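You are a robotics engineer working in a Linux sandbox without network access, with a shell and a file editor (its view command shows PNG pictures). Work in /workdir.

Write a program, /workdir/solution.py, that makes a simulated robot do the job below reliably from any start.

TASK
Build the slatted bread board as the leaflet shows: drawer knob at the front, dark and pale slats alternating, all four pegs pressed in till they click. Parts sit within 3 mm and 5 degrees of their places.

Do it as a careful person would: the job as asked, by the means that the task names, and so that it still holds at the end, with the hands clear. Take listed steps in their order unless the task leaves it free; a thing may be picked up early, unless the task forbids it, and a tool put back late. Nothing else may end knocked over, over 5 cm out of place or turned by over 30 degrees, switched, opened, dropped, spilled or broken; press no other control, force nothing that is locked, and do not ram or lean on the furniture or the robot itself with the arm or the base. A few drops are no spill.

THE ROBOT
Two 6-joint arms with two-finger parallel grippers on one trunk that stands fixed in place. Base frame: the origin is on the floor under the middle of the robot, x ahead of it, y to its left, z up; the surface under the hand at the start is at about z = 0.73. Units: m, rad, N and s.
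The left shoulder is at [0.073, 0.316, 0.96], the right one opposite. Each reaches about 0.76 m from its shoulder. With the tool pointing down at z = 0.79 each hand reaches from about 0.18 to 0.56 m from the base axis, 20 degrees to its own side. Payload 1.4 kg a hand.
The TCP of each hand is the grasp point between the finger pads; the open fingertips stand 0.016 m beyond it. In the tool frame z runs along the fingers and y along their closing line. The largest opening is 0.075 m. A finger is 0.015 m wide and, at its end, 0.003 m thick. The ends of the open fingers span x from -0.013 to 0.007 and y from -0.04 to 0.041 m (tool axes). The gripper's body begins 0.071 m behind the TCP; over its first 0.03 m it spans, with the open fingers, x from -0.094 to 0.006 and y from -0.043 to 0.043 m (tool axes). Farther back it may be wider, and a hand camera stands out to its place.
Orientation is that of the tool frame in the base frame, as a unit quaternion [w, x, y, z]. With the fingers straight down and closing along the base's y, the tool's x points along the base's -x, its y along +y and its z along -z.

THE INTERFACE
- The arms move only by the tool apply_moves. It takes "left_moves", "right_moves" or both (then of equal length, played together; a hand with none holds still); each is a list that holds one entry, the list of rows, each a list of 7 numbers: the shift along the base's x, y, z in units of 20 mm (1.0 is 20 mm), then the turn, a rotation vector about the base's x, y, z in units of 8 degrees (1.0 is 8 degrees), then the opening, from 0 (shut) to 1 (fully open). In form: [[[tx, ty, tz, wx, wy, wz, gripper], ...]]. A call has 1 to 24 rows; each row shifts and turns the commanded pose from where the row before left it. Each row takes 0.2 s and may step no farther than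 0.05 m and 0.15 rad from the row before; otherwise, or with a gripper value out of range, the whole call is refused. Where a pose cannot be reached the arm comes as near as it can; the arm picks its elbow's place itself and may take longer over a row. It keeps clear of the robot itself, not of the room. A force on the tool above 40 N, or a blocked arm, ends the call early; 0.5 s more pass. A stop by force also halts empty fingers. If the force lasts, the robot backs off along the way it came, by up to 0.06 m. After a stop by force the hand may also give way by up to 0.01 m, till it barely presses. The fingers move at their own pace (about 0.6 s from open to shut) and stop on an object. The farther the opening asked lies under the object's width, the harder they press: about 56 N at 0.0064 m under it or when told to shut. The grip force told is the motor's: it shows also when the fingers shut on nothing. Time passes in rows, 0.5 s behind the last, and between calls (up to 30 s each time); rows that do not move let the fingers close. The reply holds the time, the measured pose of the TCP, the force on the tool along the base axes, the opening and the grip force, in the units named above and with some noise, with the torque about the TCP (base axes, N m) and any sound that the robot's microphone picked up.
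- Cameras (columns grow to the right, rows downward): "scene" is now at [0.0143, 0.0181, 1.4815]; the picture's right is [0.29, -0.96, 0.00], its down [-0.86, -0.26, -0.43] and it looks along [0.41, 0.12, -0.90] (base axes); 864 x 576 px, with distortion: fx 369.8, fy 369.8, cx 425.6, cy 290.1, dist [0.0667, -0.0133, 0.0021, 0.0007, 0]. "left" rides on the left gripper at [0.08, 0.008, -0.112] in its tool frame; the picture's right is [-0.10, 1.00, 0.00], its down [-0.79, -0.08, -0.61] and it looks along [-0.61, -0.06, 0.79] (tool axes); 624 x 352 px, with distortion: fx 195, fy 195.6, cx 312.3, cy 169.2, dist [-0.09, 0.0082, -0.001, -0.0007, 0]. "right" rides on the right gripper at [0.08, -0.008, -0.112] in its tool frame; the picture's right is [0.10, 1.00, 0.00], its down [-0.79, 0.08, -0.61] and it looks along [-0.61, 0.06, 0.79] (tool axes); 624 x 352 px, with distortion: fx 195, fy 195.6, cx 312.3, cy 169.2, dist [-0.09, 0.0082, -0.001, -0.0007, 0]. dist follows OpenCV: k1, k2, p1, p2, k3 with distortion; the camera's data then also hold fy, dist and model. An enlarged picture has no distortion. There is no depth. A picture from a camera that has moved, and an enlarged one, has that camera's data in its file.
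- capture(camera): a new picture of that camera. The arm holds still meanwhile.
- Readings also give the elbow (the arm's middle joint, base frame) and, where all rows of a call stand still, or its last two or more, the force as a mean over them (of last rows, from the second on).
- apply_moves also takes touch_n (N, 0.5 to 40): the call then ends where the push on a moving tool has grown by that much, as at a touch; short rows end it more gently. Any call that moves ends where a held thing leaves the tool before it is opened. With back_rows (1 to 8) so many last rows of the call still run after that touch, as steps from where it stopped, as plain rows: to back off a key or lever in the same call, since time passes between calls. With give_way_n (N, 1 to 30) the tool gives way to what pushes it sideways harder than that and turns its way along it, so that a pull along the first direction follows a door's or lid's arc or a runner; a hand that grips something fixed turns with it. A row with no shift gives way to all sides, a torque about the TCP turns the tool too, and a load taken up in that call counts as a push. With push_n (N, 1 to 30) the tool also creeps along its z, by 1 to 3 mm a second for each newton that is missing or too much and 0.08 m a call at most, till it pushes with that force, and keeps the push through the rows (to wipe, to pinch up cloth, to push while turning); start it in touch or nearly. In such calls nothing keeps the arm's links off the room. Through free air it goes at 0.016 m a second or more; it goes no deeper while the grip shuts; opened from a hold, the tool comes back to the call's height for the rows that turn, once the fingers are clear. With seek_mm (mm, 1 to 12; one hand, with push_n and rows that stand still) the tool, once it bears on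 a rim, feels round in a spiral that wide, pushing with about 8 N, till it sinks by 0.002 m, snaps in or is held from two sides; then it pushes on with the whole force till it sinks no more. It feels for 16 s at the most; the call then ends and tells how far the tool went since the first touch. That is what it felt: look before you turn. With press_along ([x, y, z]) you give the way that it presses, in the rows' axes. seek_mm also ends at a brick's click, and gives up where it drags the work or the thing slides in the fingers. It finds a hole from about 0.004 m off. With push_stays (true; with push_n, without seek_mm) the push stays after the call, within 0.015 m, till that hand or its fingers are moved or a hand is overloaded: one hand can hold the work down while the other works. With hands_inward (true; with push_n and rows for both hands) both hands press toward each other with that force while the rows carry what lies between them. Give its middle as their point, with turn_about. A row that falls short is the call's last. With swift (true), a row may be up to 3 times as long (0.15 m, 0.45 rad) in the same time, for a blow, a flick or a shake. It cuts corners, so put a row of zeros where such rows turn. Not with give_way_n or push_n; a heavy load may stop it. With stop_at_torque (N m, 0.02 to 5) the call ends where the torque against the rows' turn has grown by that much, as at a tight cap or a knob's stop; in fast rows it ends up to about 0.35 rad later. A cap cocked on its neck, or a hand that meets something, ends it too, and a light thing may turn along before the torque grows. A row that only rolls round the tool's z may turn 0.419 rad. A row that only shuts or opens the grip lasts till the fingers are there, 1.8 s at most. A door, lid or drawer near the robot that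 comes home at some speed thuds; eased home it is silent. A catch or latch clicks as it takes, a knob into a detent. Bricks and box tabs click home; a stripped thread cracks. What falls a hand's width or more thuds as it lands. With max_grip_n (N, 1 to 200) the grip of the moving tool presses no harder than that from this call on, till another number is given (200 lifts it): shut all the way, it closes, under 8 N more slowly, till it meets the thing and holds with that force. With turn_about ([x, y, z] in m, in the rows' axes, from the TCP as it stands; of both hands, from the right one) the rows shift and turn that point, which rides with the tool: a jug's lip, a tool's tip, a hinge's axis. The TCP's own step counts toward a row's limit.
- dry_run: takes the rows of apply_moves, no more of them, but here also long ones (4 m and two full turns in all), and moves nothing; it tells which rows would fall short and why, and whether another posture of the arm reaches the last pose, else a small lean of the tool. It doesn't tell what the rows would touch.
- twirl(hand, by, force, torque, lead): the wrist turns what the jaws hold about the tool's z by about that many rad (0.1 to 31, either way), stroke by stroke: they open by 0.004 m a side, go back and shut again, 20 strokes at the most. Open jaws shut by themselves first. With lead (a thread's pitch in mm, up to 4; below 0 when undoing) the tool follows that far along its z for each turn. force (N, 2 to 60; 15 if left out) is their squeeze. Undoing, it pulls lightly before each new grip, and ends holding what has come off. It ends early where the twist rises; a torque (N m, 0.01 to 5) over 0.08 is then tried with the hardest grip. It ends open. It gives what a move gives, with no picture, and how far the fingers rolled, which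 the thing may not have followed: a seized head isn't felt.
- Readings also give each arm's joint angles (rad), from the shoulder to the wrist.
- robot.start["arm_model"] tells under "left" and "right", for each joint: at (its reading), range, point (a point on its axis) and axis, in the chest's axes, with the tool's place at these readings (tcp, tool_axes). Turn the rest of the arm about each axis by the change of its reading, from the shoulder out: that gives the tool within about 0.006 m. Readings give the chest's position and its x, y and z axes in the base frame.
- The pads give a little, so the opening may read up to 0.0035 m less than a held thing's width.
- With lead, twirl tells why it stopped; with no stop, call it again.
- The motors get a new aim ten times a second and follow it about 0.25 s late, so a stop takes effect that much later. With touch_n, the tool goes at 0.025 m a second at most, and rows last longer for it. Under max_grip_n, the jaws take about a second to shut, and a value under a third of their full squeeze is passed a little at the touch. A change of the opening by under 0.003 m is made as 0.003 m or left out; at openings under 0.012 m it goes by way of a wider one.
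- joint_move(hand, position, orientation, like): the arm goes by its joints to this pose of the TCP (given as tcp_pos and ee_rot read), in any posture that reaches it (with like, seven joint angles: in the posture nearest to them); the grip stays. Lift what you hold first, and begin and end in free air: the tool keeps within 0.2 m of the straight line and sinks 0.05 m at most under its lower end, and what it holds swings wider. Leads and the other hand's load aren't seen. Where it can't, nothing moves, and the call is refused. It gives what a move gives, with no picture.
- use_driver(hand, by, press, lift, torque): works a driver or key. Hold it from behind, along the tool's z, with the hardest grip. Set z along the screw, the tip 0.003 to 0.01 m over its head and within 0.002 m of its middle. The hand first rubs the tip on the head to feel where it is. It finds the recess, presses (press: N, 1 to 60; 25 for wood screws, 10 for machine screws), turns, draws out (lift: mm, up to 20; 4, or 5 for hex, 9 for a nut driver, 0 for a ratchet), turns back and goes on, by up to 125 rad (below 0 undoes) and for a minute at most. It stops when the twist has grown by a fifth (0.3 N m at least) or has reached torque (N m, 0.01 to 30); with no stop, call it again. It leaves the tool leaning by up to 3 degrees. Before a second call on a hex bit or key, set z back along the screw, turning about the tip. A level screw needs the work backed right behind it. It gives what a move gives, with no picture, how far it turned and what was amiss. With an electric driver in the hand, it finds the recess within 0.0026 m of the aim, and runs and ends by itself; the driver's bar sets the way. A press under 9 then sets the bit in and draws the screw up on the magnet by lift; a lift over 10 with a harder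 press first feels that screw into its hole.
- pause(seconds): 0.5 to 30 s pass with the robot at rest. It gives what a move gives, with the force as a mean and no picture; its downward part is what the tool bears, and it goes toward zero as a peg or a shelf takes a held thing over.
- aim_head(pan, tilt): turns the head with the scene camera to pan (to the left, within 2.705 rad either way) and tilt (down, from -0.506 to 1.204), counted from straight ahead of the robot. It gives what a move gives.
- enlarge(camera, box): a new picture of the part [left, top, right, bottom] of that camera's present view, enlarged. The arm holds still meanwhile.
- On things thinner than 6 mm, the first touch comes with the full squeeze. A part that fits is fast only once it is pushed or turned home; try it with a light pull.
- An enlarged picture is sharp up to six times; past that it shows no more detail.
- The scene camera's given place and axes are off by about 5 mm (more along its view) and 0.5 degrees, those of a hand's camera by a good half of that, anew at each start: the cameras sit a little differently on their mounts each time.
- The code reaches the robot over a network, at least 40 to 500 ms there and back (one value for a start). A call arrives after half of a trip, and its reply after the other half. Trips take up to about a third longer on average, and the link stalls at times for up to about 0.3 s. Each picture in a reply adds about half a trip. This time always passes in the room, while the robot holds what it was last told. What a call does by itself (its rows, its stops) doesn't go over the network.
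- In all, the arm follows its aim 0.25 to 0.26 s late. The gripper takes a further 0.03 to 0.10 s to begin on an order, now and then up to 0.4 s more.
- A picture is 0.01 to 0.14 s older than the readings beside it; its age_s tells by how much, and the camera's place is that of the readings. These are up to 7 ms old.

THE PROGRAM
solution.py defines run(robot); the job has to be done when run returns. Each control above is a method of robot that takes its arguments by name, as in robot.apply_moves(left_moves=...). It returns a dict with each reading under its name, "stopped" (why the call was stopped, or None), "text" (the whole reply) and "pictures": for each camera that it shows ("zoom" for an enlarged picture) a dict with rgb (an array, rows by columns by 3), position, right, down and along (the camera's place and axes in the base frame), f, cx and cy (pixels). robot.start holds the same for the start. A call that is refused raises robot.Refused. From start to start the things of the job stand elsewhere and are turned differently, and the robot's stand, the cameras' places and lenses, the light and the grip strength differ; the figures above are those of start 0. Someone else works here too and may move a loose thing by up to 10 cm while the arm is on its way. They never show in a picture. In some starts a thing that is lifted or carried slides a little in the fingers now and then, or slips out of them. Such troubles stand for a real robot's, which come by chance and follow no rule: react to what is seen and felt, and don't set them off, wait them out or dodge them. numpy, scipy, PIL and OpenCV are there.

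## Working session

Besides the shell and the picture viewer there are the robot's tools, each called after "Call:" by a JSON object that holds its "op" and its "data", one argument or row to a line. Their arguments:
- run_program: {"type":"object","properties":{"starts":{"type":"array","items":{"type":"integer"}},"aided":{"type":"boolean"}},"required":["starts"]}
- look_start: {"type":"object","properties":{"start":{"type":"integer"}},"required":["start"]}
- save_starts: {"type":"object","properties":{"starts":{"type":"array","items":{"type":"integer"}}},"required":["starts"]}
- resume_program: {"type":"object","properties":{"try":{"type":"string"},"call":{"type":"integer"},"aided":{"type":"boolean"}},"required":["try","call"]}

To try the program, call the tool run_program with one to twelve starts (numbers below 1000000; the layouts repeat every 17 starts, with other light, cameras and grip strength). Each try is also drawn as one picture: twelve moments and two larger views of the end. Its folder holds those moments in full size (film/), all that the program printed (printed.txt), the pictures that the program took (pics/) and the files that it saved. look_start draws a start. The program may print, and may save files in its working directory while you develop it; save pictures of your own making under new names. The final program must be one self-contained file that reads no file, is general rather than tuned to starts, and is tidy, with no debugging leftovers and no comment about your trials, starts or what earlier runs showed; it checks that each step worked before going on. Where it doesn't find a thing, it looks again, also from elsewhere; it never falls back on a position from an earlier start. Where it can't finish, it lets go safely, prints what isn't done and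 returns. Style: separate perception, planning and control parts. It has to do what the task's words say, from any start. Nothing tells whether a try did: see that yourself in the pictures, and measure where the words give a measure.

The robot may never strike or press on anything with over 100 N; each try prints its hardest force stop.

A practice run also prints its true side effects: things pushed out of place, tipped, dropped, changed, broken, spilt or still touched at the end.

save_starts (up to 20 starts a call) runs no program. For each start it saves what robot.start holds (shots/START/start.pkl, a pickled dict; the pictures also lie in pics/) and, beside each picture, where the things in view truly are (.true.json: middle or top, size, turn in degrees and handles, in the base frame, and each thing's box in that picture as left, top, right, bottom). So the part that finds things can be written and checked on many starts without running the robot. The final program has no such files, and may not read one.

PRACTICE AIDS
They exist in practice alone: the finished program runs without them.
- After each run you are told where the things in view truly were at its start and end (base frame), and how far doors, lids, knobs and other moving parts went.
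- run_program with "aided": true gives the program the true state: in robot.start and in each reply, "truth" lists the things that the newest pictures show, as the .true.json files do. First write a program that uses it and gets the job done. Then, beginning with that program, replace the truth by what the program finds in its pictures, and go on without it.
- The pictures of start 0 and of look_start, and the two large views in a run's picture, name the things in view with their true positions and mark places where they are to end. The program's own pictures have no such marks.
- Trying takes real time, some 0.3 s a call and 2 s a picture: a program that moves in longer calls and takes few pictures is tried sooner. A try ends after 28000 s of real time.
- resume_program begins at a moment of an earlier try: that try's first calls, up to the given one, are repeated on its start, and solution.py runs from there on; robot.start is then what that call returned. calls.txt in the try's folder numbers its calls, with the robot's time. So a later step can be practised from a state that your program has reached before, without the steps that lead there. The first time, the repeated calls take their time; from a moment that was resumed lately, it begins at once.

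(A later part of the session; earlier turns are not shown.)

```bash
cd /workdir; cat src/40_plan.py src/50_control.py
```

```text
# ---------------------------------------------------------------------------
# Planning: grasps, resting places and routes
# ---------------------------------------------------------------------------

# site: a frame on the part at the fingertips' level, with y along what is gripped;
# shifts: where along it to grip, toward the hand's camera (best first, then the range);
# spares: by how much the fingers open beyond the width, if there is room
Grip = namedtuple("Grip", "width site shifts spares rolls")
SLAT_GRIP = Grip(12, pose((0, 0, 2 * MM)), (25, -20, 50), (14, 7), (0, 8, 15, 22))
GRIPS = {
    "rail": Grip(24, pose((0, 0, 7 * MM)), (35, -15, 70), (20, 9), (0, 8)),
    "back": Grip(16, pose((0, 0, 12.5 * MM)), (5, -25, 45), (18, 9), (0, 8, 15, 22)),
    "drawer": Grip(8.8, flat_pose(0, -111.25 * MM, 7 * MM, np.pi / 2), (30, -55, 55), (16, 8), (0, 8)),
    "dark": SLAT_GRIP,
    "pale": SLAT_GRIP,
    "keeper": Grip(24, pose((0, 0, 3 * MM)), (35, -15, 70), (14, 7), (0, 8, 14, 20)),
    "peg": Grip(16, pose((0, 0, 56 * MM)), None, (12, 7), (0,)),
}
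ONTO = pose(R=np.array([[0.0, 1, 0], [1, 0, 0], [0, 0, -1]]))
TIP = 16 * MM
FINGERTIP = np.array([5, 0, 15.5]) * MM
HOVER = 45 * MM
LETTING_GO = 6 * MM

# Tool poses in a part's frame, what each costs in sight and hold, and the width that it grips
Grasps = namedtuple("Grasps", "poses costs widths")
# rest is where the part is to be put down for a new grasp, or None
Move = namedtuple("Move", "cost hand part grasp width roll rest")
# A flat strip that is taken with a roll stays cocked between the pads
REGRASP_COST, COCKING_COST, WEDGING_COST = 5.0, 10.0, 12.0


def bar_grasps(grip):
    best, first, last = grip.shifts
    for pitch, shift, spin in itertools.product(range(-30, 36, 5), range(first, last + 1, 10), (0, np.pi)):
        tips = pose((0, shift * MM, 6 * MM * abs(np.sin(pitch * DEG))))
        yield (grip.site @ turn(z=spin) @ tips @ ONTO @ turn(y=-pitch * DEG) @ pose((0, 0, -TIP)),
               abs(pitch) / 15 + (max(abs(pitch) - 15, 0) / 12) ** 2 + ((shift - best) / 25) ** 2,
               grip.width * MM)


def head_grasps(grip):
    """With the pitch at zero the peg points along the fingers; above zero the camera sees its tip."""
    for pitch, spin in itertools.product(range(-10, 61, 5), range(0, 360, 20)):
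        depth = (2.7 if 25 <= pitch < 65 else 4.5) * MM
        yield (grip.site @ turn(z=spin * DEG) @ ONTO @ turn(y=-pitch * DEG) @ pose((0, 0, depth - TIP)),
               abs(pitch - 15) / 20 + max(pitch - 25, 0) / 10 + max(pitch - 50, 0) / 4, grip.width * MM)


def lying_grasps():
    """Ways to lift a lying peg out of a tight spot: by its head, by its shaft or between its ends."""
    holds = []
    for (z, width, cost), pitch, lean, flip in itertools.product(
            ((56, 16, 0), (60, 16, 0.7), (16, 8, 1), (7, 8, 1.3)), range(55, 130, 10), (0, 10, -10, 20, -20), (1, -1)):
        holds.append((pose((0, 0, z * MM)) @ turn(z=lean * DEG) @ ONTO @ turn(y=pitch * DEG) @ turn(z=(1 - flip) * np.pi / 2),
                      cost + abs(pitch - 85) / 25 + abs(lean) / 8, width * MM))
    for lean, flip in itertools.product(range(-30, 31, 6), (1, -1)):
        holds.append((pose((0, 0, PEG_LENGTH / 2 * MM)) @ turn(z=lean * DEG) @ ONTO @ turn(y=np.pi / 2)
                      @ turn(z=flip * np.pi / 2), 2.5 + abs(lean) / 12, PEG_LENGTH * MM))
    for T, cost, width in holds:
        lying = lying_peg(0, 0, 0, 0) @ T
        T = T @ pose((-np.clip(-12 * lying[2, 0], -3, 3) * MM, 0, 0))
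        corners = [(x * MM, y * (width / 2 + 6 * MM), 0) for x in (-5.3, 6.5) for y in (-1, 1)]
        height = carry(lying_peg(0, 0, 0, 0) @ T, corners)[:, 2].min()
        depth = min((height - 0.7 * MM) / -lying[2, 2], 5 * MM)
        if depth > 0.8 * MM:
            yield T @ pose((0, 0, depth - TIP)), cost + max(3 - depth / MM, 0), width


def tabulated(grasps):
    return Grasps(*map(np.array, zip(*grasps)))


GRASPS = {kind: tabulated((head_grasps if kind == "peg" else bar_grasps)(grip)) for kind, grip in GRIPS.items()}
LYING_GRASPS = tabulated(lying_grasps())
TOWING_GRASPS = tabulated(bar_grasps(GRIPS["rail"]._replace(shifts=(-25, -45, 85))))
SKINS = {kind: SHAPES[kind].skin(7 * MM) for kind in GRIPS}
FINGER_SKIN = np.vstack([(lambda p: p[p[:, 2] > -15 * MM])(FINGERS[1].skin(3 * MM)),
                         (lambda p: p[p[:, 2] <= -15 * MM])(FINGERS[1].skin(9 * MM))])
BODY_SKIN = np.vstack([PALM.skin(16 * MM), CAMERA_ARM.skin(12 * MM)])


def gripper_points(opening, wedging=False):
    """Points on the gripper, and the room that each wants around it.

    Wedging fingers need room for their tips alone: farther up they may nudge a loose thing aside.
    """
    finger = FINGER_SKIN + (0, opening / 2, 0)
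    points = np.vstack([finger, finger * (1, -1, 1), BODY_SKIN])
    up = TIP - points[:, 2]
    wanted = np.clip(0.9 * MM + 0.06 * up, 0, 7 * MM)
    return points, np.where(wedging & (up < 35 * MM), 0.5 * MM - 0.25 * up, wanted)


def off_the_trunk(points):
    """How far points are from the robot's own column and shoulders."""
    x, y, z = points.T
    return np.minimum(np.hypot(x, y) - 0.16, np.max([x - 0.115, np.abs(y) - 0.44, z - 0.97], 0)).min()


def off_the_mats(rests):
    """Parts show less well against the bare table."""
    return 1.5 * (rests[:, 2, 3] < TABLE_Z + 6 * MM)


class Planner:
    """Chooses how to take parts and where to put them, clear of all that is on the table."""

    def __init__(self, hands, table):
        self.hands, self.table = hands, table

    def margin(self, points):
        """How far points in the room are within the fence and off the robot's trunk."""
        (right, left, ahead), low, high = self.table.fence, points.min(0), points.max(0)
        return min(low[1] - right, left - high[1], ahead - high[0], off_the_trunk(points))

    def gap(self, points, wanted, without=()):
        """By how much points in the room miss the table and all on it, beyond the room they want."""
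        wanted = np.broadcast_to(wanted, len(points))
        gap = (points[:, 2] - TABLE_Z - wanted).min()
        near = points[:, 2] - wanted < TABLE_Z + 0.11
        points, wanted = points[near], wanted[near]
        for body in self.table.obstacles() if len(points) else ():
            if body in without:
                continue
            local, (a, b) = carry(inverse(body.T), points), body.shape.bounds
            if body.kind in ROUND:
                local = np.c_[np.hypot(local[:, 0], local[:, 1]), 0 * local[:, 1], local[:, 2]]
            some = np.maximum(a - local, local - b).max(1) - wanted < gap
            if some.any():
                blocks, local = body.shape.blocks, local[some, None]
                outside = np.maximum(blocks[:, 0] - local, local - blocks[:, 1]).max(2).min(1)
                gap = min(gap, (outside - wanted[some]).min())
        return gap

    def clear(self, T, opening, without=(), wedging=False):
        points, wanted = gripper_points(opening, wedging)
        points = carry(T, points)
        return self.margin(points) > 7 * MM and self.gap(points, wanted, without) > 0

    @staticmethod
    def strain(hand, T):
        """The cost of working at tool poses: higher where a step went wrong, infinite out of reach."""
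        room = hand.model.room(T)
        above = hand.model.room(pose(UP * 0.6 * HOVER) @ T)
        cost = (np.maximum(0.22 - room, 0) / 0.1) ** 2
        for bad in hand.mishaps:
            cost = cost + 2.0 * ((np.linalg.norm(T[..., :2, 3] - bad[:2, 3], axis=-1) < 15 * MM)
                                 & (np.linalg.norm(T[..., :3, :3] - bad[:3, :3], axis=(-1, -2)) < 0.2))
        return np.where((room > 0.025) & (above > 0), cost, np.inf)

    @staticmethod
    def rolled(part, grasp, roll):
        """The tool's pose for a grasp, leant about the part's length; the part then follows."""
        site = GRIPS[part.kind].site @ pose((0, 0, 4 * MM))
        return part.T @ site @ turn(y=roll * DEG) @ inverse(site) @ grasp

    def picks(self, hand, part, grasps):
        """For each grasp of a part where it lies: the cost, and the roll that it needs."""
        rolls = np.array([sign * r for r in GRIPS[part.kind].rolls for sign in (1, -1)][1:])
        cost = np.array([self.strain(hand, self.rolled(part, grasps.poses, r)) + abs(r) / 3.5 for r in rolls])
        if part.kind == "peg" and grasps is not LYING_GRASPS:
            cost[:, np.abs((part.T @ grasps.poses)[:, 2, 1]) > 0.12] = np.inf
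        return cost.min(0) + grasps.costs, rolls[cost.argmin(0)]

    def opening_for(self, part, T, width):
        """The widest opening with which the fingers fit round a part, or None."""
        openings = (width + spare * MM for spare in GRIPS[part.kind].spares)
        return next((opening for opening in openings if self.clear(T, opening)), None)

    def tightness(self, part, grasp, roll, width):
        """What it costs to get the fingers round a part where it lies."""
        T = self.rolled(part, grasp, roll)
        if self.opening_for(part, T, width) is not None:
            return 0.0
        return WEDGING_COST if self.clear(T, width + LETTING_GO, wedging=True) else np.inf

    def can_leave(self, part, goal, grasp, width):
        """Whether the fingers fit, and can open, with a part at a goal."""
        before = part.local
        part.put(goal)
        fits = self.clear(goal @ grasp, width + LETTING_GO)
        part.local = before
        return fits

    def direct(self, part, goals, grasps=None):
        """The cheapest way of taking a part to one of the goals in one grasp."""
        grasps, best = grasps or GRASPS[part.kind], None
        for hand in self.hands:
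            (pick, rolls), tried = self.picks(hand, part, grasps), set()
            if part.kind == "keeper":
                pick = pick + COCKING_COST * (np.abs(rolls) > 10)
            total = pick + self.strain(hand, goals[:, None] @ grasps.poses)
            for _ in range(800):
                g, n = np.unravel_index(total.argmin(), total.shape)
                grasp, width = grasps.poses[n], grasps.widths[n]
                if total[g, n] >= (best.cost if best else np.inf):
                    break
                if n not in tried:
                    tried.add(n)
                    total[:, n] += self.tightness(part, grasp, rolls[n], width)
                elif not self.can_leave(part, goals[g], grasp, width):
                    total[g, n] = np.inf
                else:
                    best = Move(total[g, n], hand, part, grasp, width, rolls[n], None)
        return best

    def rests(self, part):
        """Poses in which a part can be put down on something level and free."""
        low, high = self.table.area
        xs, ys = np.arange(low[0], high[0], 20 * MM), np.arange(low[1], high[1], 20 * MM)
        a, b = part.shape.bounds
        overhang = 0 if part.kind == "peg" else 5
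        if part.kind == "peg":
            lying, a, b = lying_peg(0, 0, 0, 0), (-8 * MM, -31 * MM), (8 * MM, 31 * MM)
        else:
            lying = pose((-(a[0] + b[0]) / 2, -(a[1] + b[1]) / 2, 0))
            a, b = -(b - a) / 2, (b - a) / 2
        levels, blocked = self.table.floor_plan(part)
        outline = np.array([(x, y) for x in np.linspace(a[0] - 8 * MM, b[0] + 8 * MM, 5)
                            for y in np.linspace(a[1] - 8 * MM, b[1] + 8 * MM, 25)])
        middles, poses = np.array(list(itertools.product(xs, ys))), []
        for yaw in np.arange(0, 360, 15) * DEG:
            cells = self.table.cells(middles[:, None] + outline @ rotation(UP * yaw)[:2, :2].T)
            under, middle = levels[cells], levels[self.table.cells(middles)]
            level = np.abs(under - middle[:, None]) < MM
            bearing = level.reshape(len(middles), 5, 25)[:, :, overhang:25 - overhang].all((1, 2))
            good = bearing & (level | (under < middle[:, None])).all(1) & ~blocked[cells].any(1)
            poses += [flat_pose(*xy, z, yaw) @ lying for xy, z in zip(middles[good], middle[good])]
        return np.array(poses).reshape(-1, 4, 4)

    def finishing(self, hand, part, goals, grasps):
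        """For each grasp: the cost of leaving a part at the best of the goals."""
        costs = self.strain(hand, goals[:, None] @ grasps.poses)
        return np.array([next((costs[g, n] for g in np.argsort(costs[:, n])[:24] if np.isfinite(costs[g, n])
                               and self.can_leave(part, goals[g], grasp, width)), np.inf)
                         for n, (grasp, width) in enumerate(zip(grasps.poses, grasps.widths))]) + grasps.costs

    def by_way_of(self, part, goals):
        """The first of two moves that take a part to a goal with a new grasp in between."""
        first = second = GRASPS[part.kind]
        rests = self.rests(part)
        if not len(rests) or (part.kind == "peg" and part.T[2, 2] > 0.5):
            return None
        if part.kind == "peg":
            level = (np.abs((rests[0] @ second.poses)[:, 2, 1]) < 0.12) & ((rests[0] @ second.poses)[:, 2, 2] < -0.79)
            first, second = LYING_GRASPS, Grasps(*(column[level] for column in second))
        rests = rests[np.random.default_rng(0).permutation(len(rests))[:1500]]
        way = np.linalg.norm(rests[:, :2, 3] - goals[0, :2, 3], axis=1) / 0.3 + off_the_mats(rests)
        picks = [self.picks(hand, part, first) for hand in self.hands]
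        there = np.array([self.strain(hand, rests[:, None] @ first.poses) + pick
                          for hand, (pick, _) in zip(self.hands, picks)])
        on = np.array([self.strain(hand, rests[:, None] @ second.poses) + self.finishing(hand, part, goals, second)
                       for hand in self.hands])
        tried = set()
        for _ in range(1500):
            total = there.min((0, 2)) + on.min((0, 2)) + way
            k = total.argmin()
            if not np.isfinite(total[k]):
                break
            i, n = np.unravel_index(there[:, k].argmin(), there[:, k].shape)
            j, m = np.unravel_index(on[:, k].argmin(), on[:, k].shape)
            grasp, width, roll = first.poses[n], first.widths[n], picks[i][1][n]
            if (i, n) not in tried:
                tried.add((i, n))
                there[i, :, n] += self.tightness(part, grasp, roll, width)
            elif not self.can_leave(part, rests[k], grasp, width):
                there[:, k, n] = np.inf
            elif not self.can_leave(part, rests[k], second.poses[m], second.widths[m] + 6 * MM):
                on[:, k, m] = np.inf
            else:
                return Move(total[k] + REGRASP_COST, self.hands[i], part, grasp, width, roll, rests[k])
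        return None

    def move_for(self, parts, goals):
        """The next move that brings one of the parts toward one of the goals, or None."""
        moves = [m for m in (self.direct(part, goals) for part in parts) if m]
        for part in parts:
            if min([m.cost for m in moves if m.rest is None] + [np.inf]) > REGRASP_COST + 3 and all(
                    m.rest is None for m in moves):
                moves += [m for m in [self.by_way_of(part, goals)] if m]
        return min(moves, key=lambda move: move.cost, default=None)

    def goal_for(self, hand, goals, drop=4 * MM):
        """The number of the nearest goal that suits the way in which the load is held, or None.

        The fingers have to fit with the load no higher over the goal than it may drop.
        """
        part, opening = hand.load, hand.load_width + LETTING_GO
        tools = goals @ inverse(part.local)
        way = np.linalg.norm(goals[:, :3, 3] - part.T[:3, 3], axis=1) / 0.3
        twist = np.linalg.norm(goals[:, :3, :3] - part.T[:3, :3], axis=(1, 2)) / 10
        costs = np.where(tools[:, 2, 2] < -0.4, self.strain(hand, tools), np.inf)
        costs += way + twist + off_the_mats(goals)
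        return next((k for k in np.argsort(costs)[:800] if np.isfinite(costs[k])
                     and self.clear(shifted(tools[k], UP * drop), opening, [part])), None)

    def rest_for(self, hand):
        """A free place for the load as it is held; a peg may also go into an empty holder."""
        rests = self.rests(hand.load)
        if hand.load.kind == "peg":
            pegs = [peg.T[:3, 3] for peg in self.table.loose("peg")]
            rests = np.array([*rests] + [
                holder.T @ turn(z=spin * DEG) for holder in self.table.of_kind("holder") for spin in range(0, 360, 20)
                if all(np.linalg.norm(peg - holder.T[:3, 3]) > 5 * MM for peg in pegs)])
        for drop in (4 * MM, 12 * MM):
            k = self.goal_for(hand, rests, drop)
            if k is not None:
                return rests[k]
        raise Setback("there is no place for the %s" % hand.load.kind)

    def press_for(self, peg):
        """The hand and the tool's pose for shut fingertips on a peg's head.

        The soft wrist gives way least if its joints stand straight over the fingertips.
        """
        head, options = carry(peg.T, (0, 0, PEG_LENGTH * MM)), []
        for hand, lean, yaw in itertools.product(self.hands, range(0, 31, 3), range(0, 360, 20)):
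            kinematics = hand.model.kinematics
            sideways = unit(np.cross(head - kinematics.foot, UP))
            in_line = pose(R=aligning(unit(FINGERTIP - kinematics.wrist), UP))
            T = (pose(head) @ turn(*sideways * lean * DEG) @ turn(z=yaw * DEG)
                 @ ONTO @ in_line @ pose(-FINGERTIP))
            lever = np.abs(kinematics.levers(T, FINGERTIP)[3:]).sum()
            options.append((self.strain(hand, T) + lever / (8 * MM) + 1.5 * hand.parked, hand, T))
        for cost, hand, T in sorted(options, key=lambda option: option[0]):
            if np.isfinite(cost) and self.clear(T, 0.0, [peg]):
                return hand, T
        raise Setback("no hand can press the peg")

    def route(self, hand, goal):
        """Legs of tool poses from where the hand is to a goal: up, across as low as is safe, down."""
        start, (points, _) = hand.frame.T, gripper_points(hand.opening)
        if hand.load:
            points = np.vstack([points[::3], carry(hand.load.local, SKINS[hand.load.kind])])
        swing = yaw_of(goal @ inverse(start))
        ends = [carry(T, points) for T in (start, goal)]
        margin, fallback = min(14 * MM, *map(self.margin, ends)), None
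        for height in min(end[:, 2].min() for end in ends) + np.arange(0, 0.16, 0.015):
            for winding in sorted(swing + np.array([0, 2, -2]) * np.pi, key=abs)[:2]:
                across = [self.eased(hand, T, points, height, margin)
                          for T in self.sweep(hand, start, goal, winding)]
                if hand.model.room(np.array(across)).min() < -0.02:
                    continue
                gap = min(min(self.gap(passing, 14 * MM, [hand.load]), self.margin(passing) - margin + 3 * MM)
                          for passing in (carry(T, points) for T in across))
                legs = [[start, across[0]], across, [across[-1], goal]]
                if gap > 0:
                    return legs
                if gap > -10 * MM and (fallback is None or gap > fallback[0]):
                    fallback = gap, legs
        if fallback is None:
            raise Setback("no clear way for the %s hand" % hand.side)
        return fallback[1]

    @staticmethod
    def sweep(hand, start, goal, winding):
        """Poses with the wrist on a straight line and the tool turning about the vertical."""
        wrist = hand.model.kinematics.wrist
        a, b = carry(start, wrist), carry(goal, wrist)
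        rest = rotvec(inverse(turn(z=winding) @ start) @ goal)
        count = int(np.linalg.norm(b - a) / 0.02 + (abs(winding) + np.linalg.norm(rest)) / 0.12) + 2
        return [pose(a + t * (b - a), turn(z=t * winding) @ start @ turn(*t * rest)) @ pose(-wrist)
                for t in np.linspace(0, 1, count)]

    @staticmethod
    def eased(hand, T, points, height, margin):
        """A pose raised over a height, kept off the trunk, and leant outward if the arm needs it."""
        sideways = unit(np.cross(T[:3, 3] - hand.model.kinematics.foot, UP))
        for lean in np.arange(0, 31, 2) * DEG:
            leant = pose(T[:3, 3], turn(*sideways * lean) @ T)
            leant[2, 3] += max(height - carry(leant, points)[:, 2].min(), 0)
            leant[0, 3] += 1.2 * max(margin - off_the_trunk(carry(leant, points)), 0)
            if hand.model.room(leant) > 0.01:
                break
        return leant


# ---------------------------------------------------------------------------
# Control: one hand
# ---------------------------------------------------------------------------

FULL_OPENING = 75 * MM
ROW_SHIFT, ROW_TURN, ROWS_PER_CALL = 20 * MM, 8 * DEG, 24
FAST, GENTLE = 40 * MM, 8 * MM


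def between(A, B, t):
    return pose(A[:3, 3] + t * (B[:3, 3] - A[:3, 3]), A @ turn(*t * rotvec(inverse(A) @ B)))


def paced(poses, step, ease=True):
    """Poses for successive rows along a path; eased, it starts and ends at half speed."""
    ways = [offset(A, B) for A, B in zip(poses, poses[1:])]
    angle = min(step / 0.08, 0.125)
    lengths = [max(np.linalg.norm(w[:3]) / step, np.linalg.norm(w[3:]) / angle, 1e-6) for w in ways]
    marks = np.r_[0, np.cumsum(lengths)]
    speeds = np.ones(int(np.ceil(marks[-1])))
    if ease and marks[-1] > 0.5:
        speeds = np.r_[0.5, speeds[1:], 0.5]
    places = np.interp(np.cumsum(speeds) / speeds.sum() * marks[-1], marks, np.arange(len(marks)))
    starts = np.minimum(places.astype(int), len(ways) - 1)
    return [between(poses[k], poses[k + 1], p - k) for k, p in zip(starts, places)]


class Hand:
    """Moves one arm to true poses, and knows where its fingers, camera and load are."""

    def __init__(self, robot, side):
        self.robot, self.side, start = robot, side, robot.start
        model = start["arm_model"][side]
        chest = pose(start["chest position"], np.array(start["chest axes"]).T)
        self.model = Calibration(Kinematics(model, chest))
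        self.reading = self.command = chest @ pose(model["tcp"], np.array(model["tool_axes"]).T)
        self.lens = start["pictures"][side]
        self.mount = inverse(self.reading) @ camera_pose(self.lens)
        self.seen_at = self.reading
        self.frame = Frame(self.reading)
        self.camera = Frame(self.mount, self.frame)
        self.fingers = {s: Body("robot", np.eye(4), self.frame, FINGERS[s], False) for s in FINGERS}
        self.bodies = [Body("robot", np.eye(4), self.frame, PALM, False), *self.fingers.values()]
        self.opening, self.load, self.parked, self.calibrated = FULL_OPENING, None, False, False
        self.load_width, self.shortfall, self.mishaps = 0.0, 0.0, []
        self.take_in(start)

    def take_in(self, reply):
        self.reply = reply
        self.reading = pose(reply[self.side + "_tcp_pos"], from_quaternion(reply[self.side + "_ee_rot"]))
        self.width, self.elbow = reply[self.side + "_width"], reply[self.side + "_elbow"]
        self.frame.local = self.model.true(self.reading)
        for side, finger in self.fingers.items():
            finger.local = pose((0, side * self.width / 2, 0))

    def arm(self):
        """What else of the arm may hide things from the scene camera, roughly."""
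        elbow = carry(inverse(self.frame.T), self.elbow) / MM
        shape = Shape().hull(CAMERA_ARM.corners / MM, "robot")
        shape.rod((-44, 0, -240), elbow, 45, "robot", outline=False)
        return Body("robot", np.eye(4), self.frame, shape, False)

    def play(self, poses, **options):
        """One row for each true pose; gives why it was stopped, or None."""
        rows = []
        for T in poses:
            T = self.command if T is None else self.model.reading(T)
            shift, twist = T[:3, 3] - self.command[:3, 3], rotvec(T @ inverse(self.command))
            count = int(max(np.linalg.norm(shift) / 0.049, np.linalg.norm(twist) / 0.148)) + 1
            row = [*shift / ROW_SHIFT / count, *twist / ROW_TURN / count, self.opening / FULL_OPENING]
            rows += [[float(x) for x in row]] * count
            self.command = T
        self.parked = False
        for first in range(0, len(rows), ROWS_PER_CALL):
            moves = {self.side + "_moves": [rows[first:first + ROWS_PER_CALL]]}
            self.take_in(self.robot.apply_moves(**moves, **options))
            stopped = self.reply["stopped"] or ("out of reach" in self.reply["text"] and "a pose was out of reach")
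            if stopped or "push_n" in options:
                self.command = self.reading
            self.mind_load()
            if stopped:
                return stopped
        return None

    def heard_click(self):
        return any(sound in str(self.reply.get("heard")) for sound in ("click", "snap"))

    def mind_load(self):
        part = self.load
        if part and (self.width < self.load_width - 4 * MM or "left the tool" in (self.reply["stopped"] or "")):
            part.ride_on(None)
            self.load = None
            raise Setback("the %s slipped out of the fingers" % part.kind)

    def trace(self, poses, step=GENTLE):
        """Goes through poses that may bring it into light touch with the work."""
        path = [self.aim] + list(poses)
        stopped = self.play([T for leg in zip(path, path[1:]) for T in paced(leg, step, ease=False)])
        if stopped:
            raise Setback(stopped)

    @property
    def aim(self):
        return self.model.true(self.command)

    def follow(self, legs, step=FAST):
        """Goes along paths in free air, and takes up half of what the arm then falls short by."""
        legs = [[self.aim] + legs[0][1:]] + legs[1:]
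        stopped = self.play([T for leg in legs for T in paced(leg, step)])
        if stopped:
            raise Setback(stopped)
        self.shortfall, twist = np.linalg.norm(offset(self.command, self.reading).reshape(2, 3), axis=1)
        share = 1 / max(2, self.shortfall / (6 * MM), twist / (3 * DEG))
        self.command = between(self.command, self.reading, share)

    def go(self, T, step=FAST):
        self.follow([[self.aim, T]], step)

    def settle(self, T, points, tolerance, tries=4):
        """Goes to a pose till the given points of the tool are within tolerance of their places."""
        for _ in range(tries):
            miss = carry(self.frame.T, points) - carry(T, points)
            if np.linalg.norm(miss * (1, 1, 0.4), axis=1).max() < tolerance:
                break
            self.go(T, GENTLE)
            if self.shortfall > 8 * MM:
                raise Setback("something holds the %s hand back" % self.side)

    def relax(self):
        """Stops pulling or pushing on whatever holds the hand back."""
        self.play(paced([self.aim, self.model.true(self.reading)], GENTLE, ease=False))

    def set_opening(self, opening):
        self.opening = opening
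        return self.play([None])

    def picture(self, box):
        """An enlarged picture from the hand's camera; the hand's pose is taken from it."""
        picture = self.robot.enlarge(camera=self.side, box=list(box))["pictures"]["zoom"]
        self.reading = camera_pose(picture) @ inverse(self.mount)
        self.model.drift(self.seen_at, self.reading)
        self.seen_at = self.reading
        self.frame.local = self.model.true(self.reading)
        return View(picture, self.camera)
```

```bash
cd /workdir; cat src/55_eyes.py
```

```text
# ---------------------------------------------------------------------------
# Perception: taking pictures and keeping the table's model in step with them
# ---------------------------------------------------------------------------

WIDE_VIEW, TIP_VIEW = (60, 0, 564, 283), (222, 100, 402, 201)
FINE = (3 * MM, 1.9 * MM)
PADS = pose((0, 0, 10 * MM))
SLID = spread((1, 0.6, 6), (2, 6, 3))


class Eyes:
    def __init__(self, robot, hands, table):
        self.robot, self.hands, self.table = robot, hands, table
        self.scene, self.lens, self.tiles, self.doubted = None, None, [], []

    def aim_head(self, pan, tilt):
        self.robot.aim_head(pan=pan, tilt=tilt)
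        self.lens = self.robot.capture(camera="scene")["pictures"]["scene"]
        self.scene = Frame(camera_pose(self.lens))

    def scene_view(self, low, high):
        """An enlarged picture of a part of the table."""
        corners = [(x, y, z) for x, y in itertools.product(*zip(low, high)) for z in (TABLE_Z, 0.79)]
        uv = View(self.lens, self.scene).project(np.array(corners))[0]
        size = np.array(self.lens["rgb"].shape[1::-1])
        box = np.r_[np.maximum(uv.min(0) - 4, 0), np.minimum(uv.max(0) + 4, size)]
        picture = self.robot.enlarge(camera="scene", box=box.tolist())["pictures"]["zoom"]
        return View(picture, self.scene)

    def scene_tiles(self):
        low, high = self.table.area
        ys = np.linspace(low[1], high[1], 5)
        return [self.scene_view((low[0], a), (high[0], b)) for a, b in zip(ys, ys[1:])]

    def first_survey(self):
        """Finds the mats, the base between them and the parts, and trues up the scene camera on them."""
        table = self.table
        table.bodies.clear()
        finder = Finder(PlanView([self.scene_view(*table.area)], *table.area), table.bodies)
        if len(finder.find("mat", 2, 0.3)) < 2:
            return False
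        table.bound()
        self.tiles = self.scene_tiles()
        finder.plan = PlanView(self.tiles, *table.area)
        if not finder.find("base", 1, 0.45):
            return False
        base, = table.of_kind("base")
        if np.prod([mat.centre[1] - base.centre[1] for mat in table.of_kind("mat")]) > 0:
            return False
        table.base = base
        self.adjust(5 * MM, *FINE)
        finder.plan = PlanView(self.tiles, *table.area)
        finder.find_kit()
        self.adjust(*FINE)
        table.add_racks()
        finder.racks = table.racks
        for body in filter(finder.unsound, table.of_kind(*RACKED)):
            table.bodies.remove(body)
            finder.find_near(body)
        return True

    def adjust(self, *reaches):
        free = {b: leeway(b, 4, 1.5) for b in self.table.bodies}
        Fit(self.tiles, self.table.bodies, {self.scene: spread(5, 0.5), **free}).refine(*reaches)

    def survey(self):
        """Looks anew for loose things that don't show clearly in their places, or that the
        hands keep missing, and for all that is lost."""
        table, shares = self.table, {}
        for body in table.loose("holder", *GRIPS):
            fit = Fit(self.tiles, table.bodies, {body: leeway(body, 2, 1)}, [body])
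            share, count = fit.refine(4 * MM, *FINE).support()
            if (share < 0.62 and count > 3) or body.misses > 1:
                note("gone", body.kind, fit.support(), body.misses, body.centre / MM)
                fit.undo()
                table.bodies.remove(body)
                shares[body] = share
        before = list(table.bodies)
        decoys = [body for body in shares if body.misses > 1]
        table.lost += [body for body in shares if body.kind in KIT and body not in decoys]
        finder = Finder(PlanView(self.tiles, *table.area), table.bodies, table.racks, decoys)
        for body in table.lost:
            if finder.lacks(body.kind) and not finder.find_near(body, 0.7):
                if shares.get(body, 0) > 0.5 and not body.misses:
                    finder.restore(body)
        finder.find_kit()
        for body, share in shares.items():
            if share > 0.4 and body.misses < 4 and finder.lacks(body.kind):
                finder.restore(body)
        table.lost = [body for body in table.lost if finder.lacks(body.kind) and body not in table.bodies]
        for b in table.bodies:
            if b not in before:
                note("found", b.kind, b.centre / MM, yaw_of(b.T) / DEG, b.T[2, :3] / DEG)

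    def search(self, hand):
        """Looks for the missing parts in a picture from a hand's camera."""
        table, view = self.table, self.look(hand)
        Finder(PlanView([view], *table.area), table.bodies, table.racks).find_kit()

    def view_table(self, whole):
        """New pictures of the board, or of all the table."""
        corners = self.table.base.corners[:, :2]
        self.tiles = (self.scene_tiles() if whole else
                      [self.scene_view(corners.min(0) - 0.03, corners.max(0) + 0.02)])
        return self.follow_board(whole)

    def stray_of(self, part):
        """How far a part of the board is seen to lie from where it is thought to."""
        fit = Fit(self.tiles, self.table.bodies, {part: leeway(part, 3, 1)}, [part])
        share = fit.search(9 * MM, 600).refine(4 * MM, *FINE).support()[0]
        note("check", part.kind, share, fit.strayed()[[0, 1, 5]] / spread(1, 1)[[0, 1, 5]])
        return share

    def follow_board(self, widely):
        """Finds the base again with what is built on it, searching outward from where it was."""
        base, board, bodies = self.table.base, self.table.board(), self.table.bodies
        loose = {b: leeway(b, 2, 0.6) for b in board if b.kind in ("drawer", "keeper")}
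        was, best = base.T, (0.0, base.T)
        steps = range(-6, 7) if widely else [0]
        trials = [t for t in itertools.product(steps, steps, steps[::3]) if np.linalg.norm(t) <= 6]
        for x, y, swing in sorted(trials, key=np.linalg.norm):
            base.put(was @ flat_pose(20 * MM * x, 20 * MM * y, 0, 4 * DEG * swing))
            Fit(self.tiles, bodies, {base: leeway(base, 7, 4)}, board).search(22 * MM, 800).refine(5 * MM)
            fit = Fit(self.tiles, bodies, {base: leeway(base, 7, 4), **loose}, board)
            share, found = fit.refine(5 * MM, *FINE).support()[0], base.T
            fit.undo()
            best = max(best, (share, found), key=lambda pair: pair[0])
            if share > 0.62:
                break
        base.put(best[1] if best[0] > 0.45 else was)
        note("board", best[0], offset(was, base.T) / spread(1, 1))
        return best[0] > 0.45

    def fit(self, hand, view, free, measured=None):
        return Fit([view], self.table.bodies + hand.bodies, free, measured)

    def look(self, hand, box=WIDE_VIEW, without=(), bent=False):
        """Takes a picture and finds the hand's place from what it shows.

        An arm that bears on something is bent: the picture then tells nothing about its joints.
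        """
        view = hand.picture(box)
        anchors = [b for b in self.table.bodies if b.trusted and b is not hand.load
                   and b not in without and view.shows(b.probes).any()]
        doubt = 1.3 * hand.model.doubt(hand.reading) + (spread(2, 0.8) if bent else spread(0.6, 0.1))
        trials = []
        for wider in (doubt, 2.5 * doubt):
            reach = np.clip(5 * wider[:3].max(), 8 * MM, 40 * MM)
            fit = self.fit(hand, view, {hand.frame: wider}, anchors)
            share, count = fit.search(reach, 1200 if reach < 20 * MM else 3000).refine(
                *[8 * MM] * int(reach > 20 * MM), 4 * MM, *FINE).support()
            trials.append((share * (count > 15), wider, hand.frame.local))
            if trials[-1][0] <= 0.55:
                note("look?", share, count, fit.strayed() / spread(1, 1))
            fit.undo()
            if count <= 15 and hand.calibrated:
                return view
            if trials[-1][0] > 0.55:
                break
        share, doubt, found = max(trials, key=lambda trial: trial[0])
        if share < 0.45:
            raise Setback("the %s camera doesn't show what it should" % hand.side)
        hand.frame.local = found
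        roots = dict.fromkeys(b.chain()[-1] for b in anchors)
        free = {b: leeway(b, 1.5 if b is self.table.base else 1, 0.3) for b in roots}
        fit = self.fit(hand, view, {hand.frame: doubt, **free}, anchors).refine(*FINE)
        seen = hand.frame.T
        fit.undo()
        if not bent:
            hand.model.update(hand.reading, seen, fit.covariance[:6, :6])
        hand.frame.local = seen if bent else hand.model.true(hand.reading)
        return view

    def close_box(self, hand, points):
        """The part of a hand camera's picture that holds some points."""
        uv = View(hand.lens, hand.camera).project(points)[0]
        middle, size = (uv.min(0) + uv.max(0)) / 2, np.array(hand.lens["rgb"].shape[1::-1])
        half = np.clip((np.ptp(uv, axis=0) / size).max() + 0.1, 0.4, 0.8) * size / 2
        middle = np.clip(middle, half, size - half)
        return np.r_[middle - half, middle + half].tolist()

    def find_fingers(self, hand):
        """Measures where the hand's camera sits against the open fingertips."""
        view, seen = hand.picture(TIP_VIEW), hand.camera.T
        tips = Frame(hand.frame.T)
        fingers = [Body("finger", f.local, tips, f.shape) for f in hand.fingers.values()]
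        fit = Fit([view], self.table.bodies + fingers, {tips: spread(3, 0.02)}, fingers)
        if fit.search(9 * MM, 800).refine(3 * MM, 1.5 * MM, 0.8 * MM).support()[0] < 0.6:
            return False
        hand.camera.local = inverse(tips.T) @ seen
        return True

    def find_part(self, hand, view, part, doubt, others=()):
        """Fits a part, with what rides on it, to a hand's picture; tells if that bears it out."""
        fit = Fit([view, *others], self.table.bodies + hand.bodies, {part: doubt},
                  [b for b in self.table.bodies if b is part or (b.trusted and part in b.chain())])
        reach = np.clip(3 * doubt[:3].max() + 0.2 * doubt[3:].max(), 6 * MM, 25 * MM)
        quality, nearby = fit.refine(4 * MM, *FINE).quality(part), part.local
        fit.undo()
        farther = fit.search(reach, 800).refine(4 * MM, *FINE).quality(part)
        if farther > quality + 0.05:
            quality = farther
        else:
            part.local = nearby
        note("seen", part.kind, quality, farther, fit.strayed() / spread(1, 1))
        if quality < 0.38:
            fit.undo()
        return quality >= 0.38

    def mind_neighbours(self, hand, view):
        """Makes sure that the loose things near a hand are where they are thought to be."""
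        for body in self.table.loose(*GRIPS):
            distance = np.linalg.norm((body.probes - hand.frame.T[:3, 3])[:, :2], axis=1).min()
            if distance < 0.16 and body not in self.doubted and view.shows(body.probes).any():
                fit = self.fit(hand, view, {body: leeway(body, 1.5, 0.7)}, [body])
                share, count = fit.refine(4 * MM, *FINE).support()
                fit.undo()
                if share < 0.3 and count >= 12:
                    self.doubted.append(body)
                    raise Setback("a %s has been moved" % body.kind)

    def second_view(self, hand):
        """The board and a hand's load from the scene camera, trued up on the board as it is known."""
        board = self.table.board()
        points = np.vstack([self.table.base.corners, hand.load.corners + (0.03, 0, 0)])[:, :2]
        view = self.scene_view(points.min(0) - 0.01, points.max(0) + 0.01)
        view.frame = Frame(self.scene.T)
        fit = Fit([view], self.table.bodies + hand.bodies + [hand.arm()],
                  {view.frame: spread(2, 0.02)}, [body for body in board if body.trusted])
        share = fit.search(7 * MM, 400).refine(*FINE).support()[0]
        note("second", fit.support(), fit.strayed()[:3] / MM)
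        return [view] if share > 0.45 else []

    def find_load(self, hand, views, doubt):
        """Measures how a part lies in the hand; doubt is along it, across it and upward.

        If the pictures bear that out poorly, the part may have slid down or swung between
        the pads. Tells whether they leave it believable that the part is where it is put.
        """
        part, closing = hand.load, hand.frame.T[:3, 1]
        along = unit(np.cross(closing, UP))
        hold = Frame(PADS, hand.frame)
        hold.put(pose(hold.T[:3, 3], np.c_[along, closing, np.cross(along, closing)]))
        part.ride_on(hold)
        before = hold.local
        bodies = self.table.bodies + hand.bodies + [hand.arm()]
        fit = Fit(views, bodies, {hold: doubt}, [part])
        reach = max(2.5 * doubt[:3].max() + 0.2 * doubt[4], 5 * MM)
        share, count = fit.search(reach, 1200).refine(4 * MM, *FINE).support()
        best = hold.local if share > 0.3 else before
        note("held", share, [len(e.uv) for e in fit.edges], offset(before, hold.local) / spread(1, 1))
        if share < 0.7:
            hold.local = before @ pose(UP * -5 * MM)
            fit = Fit(views, bodies, {hold: SLID}, [part]).search(25 * MM, 3000)
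            if_slid = fit.refine(8 * MM, 4 * MM, *FINE).support()[0]
            note("slid?", if_slid, [len(e.uv) for e in fit.edges], offset(before, hold.local) / spread(1, 1))
            if if_slid > max(share + 0.15, share + 16 / max(count, 1), 0.55):
                best, share = hold.local, if_slid
        hold.local = best
        part.ride_on(hand.frame)
        return share > 0.25 or count < 40

    def find_depth(self, peg, views, others=()):
        """Finds how deep a peg stands in its hole; gives the share of its edges that is borne out."""
        trials = []
        for z in np.arange(PEG_Z, RAIL_TOP + 6, 3) * MM:
            peg.local[2, 3] = z
            fit = Fit(views, self.table.bodies + list(others), {peg: spread((0.7, 0.7, 1.2), 0.01)}, [peg])
            share, count = fit.refine(*FINE).support()
            trials.append((share * count / (count + 3), peg.local))
            fit.undo()
        share, best = max(trials, key=lambda trial: trial[0])
        peg.local[2, 3] = best[2, 3]
        note("depth", share, best[:3, 3] / MM)
        return share
```

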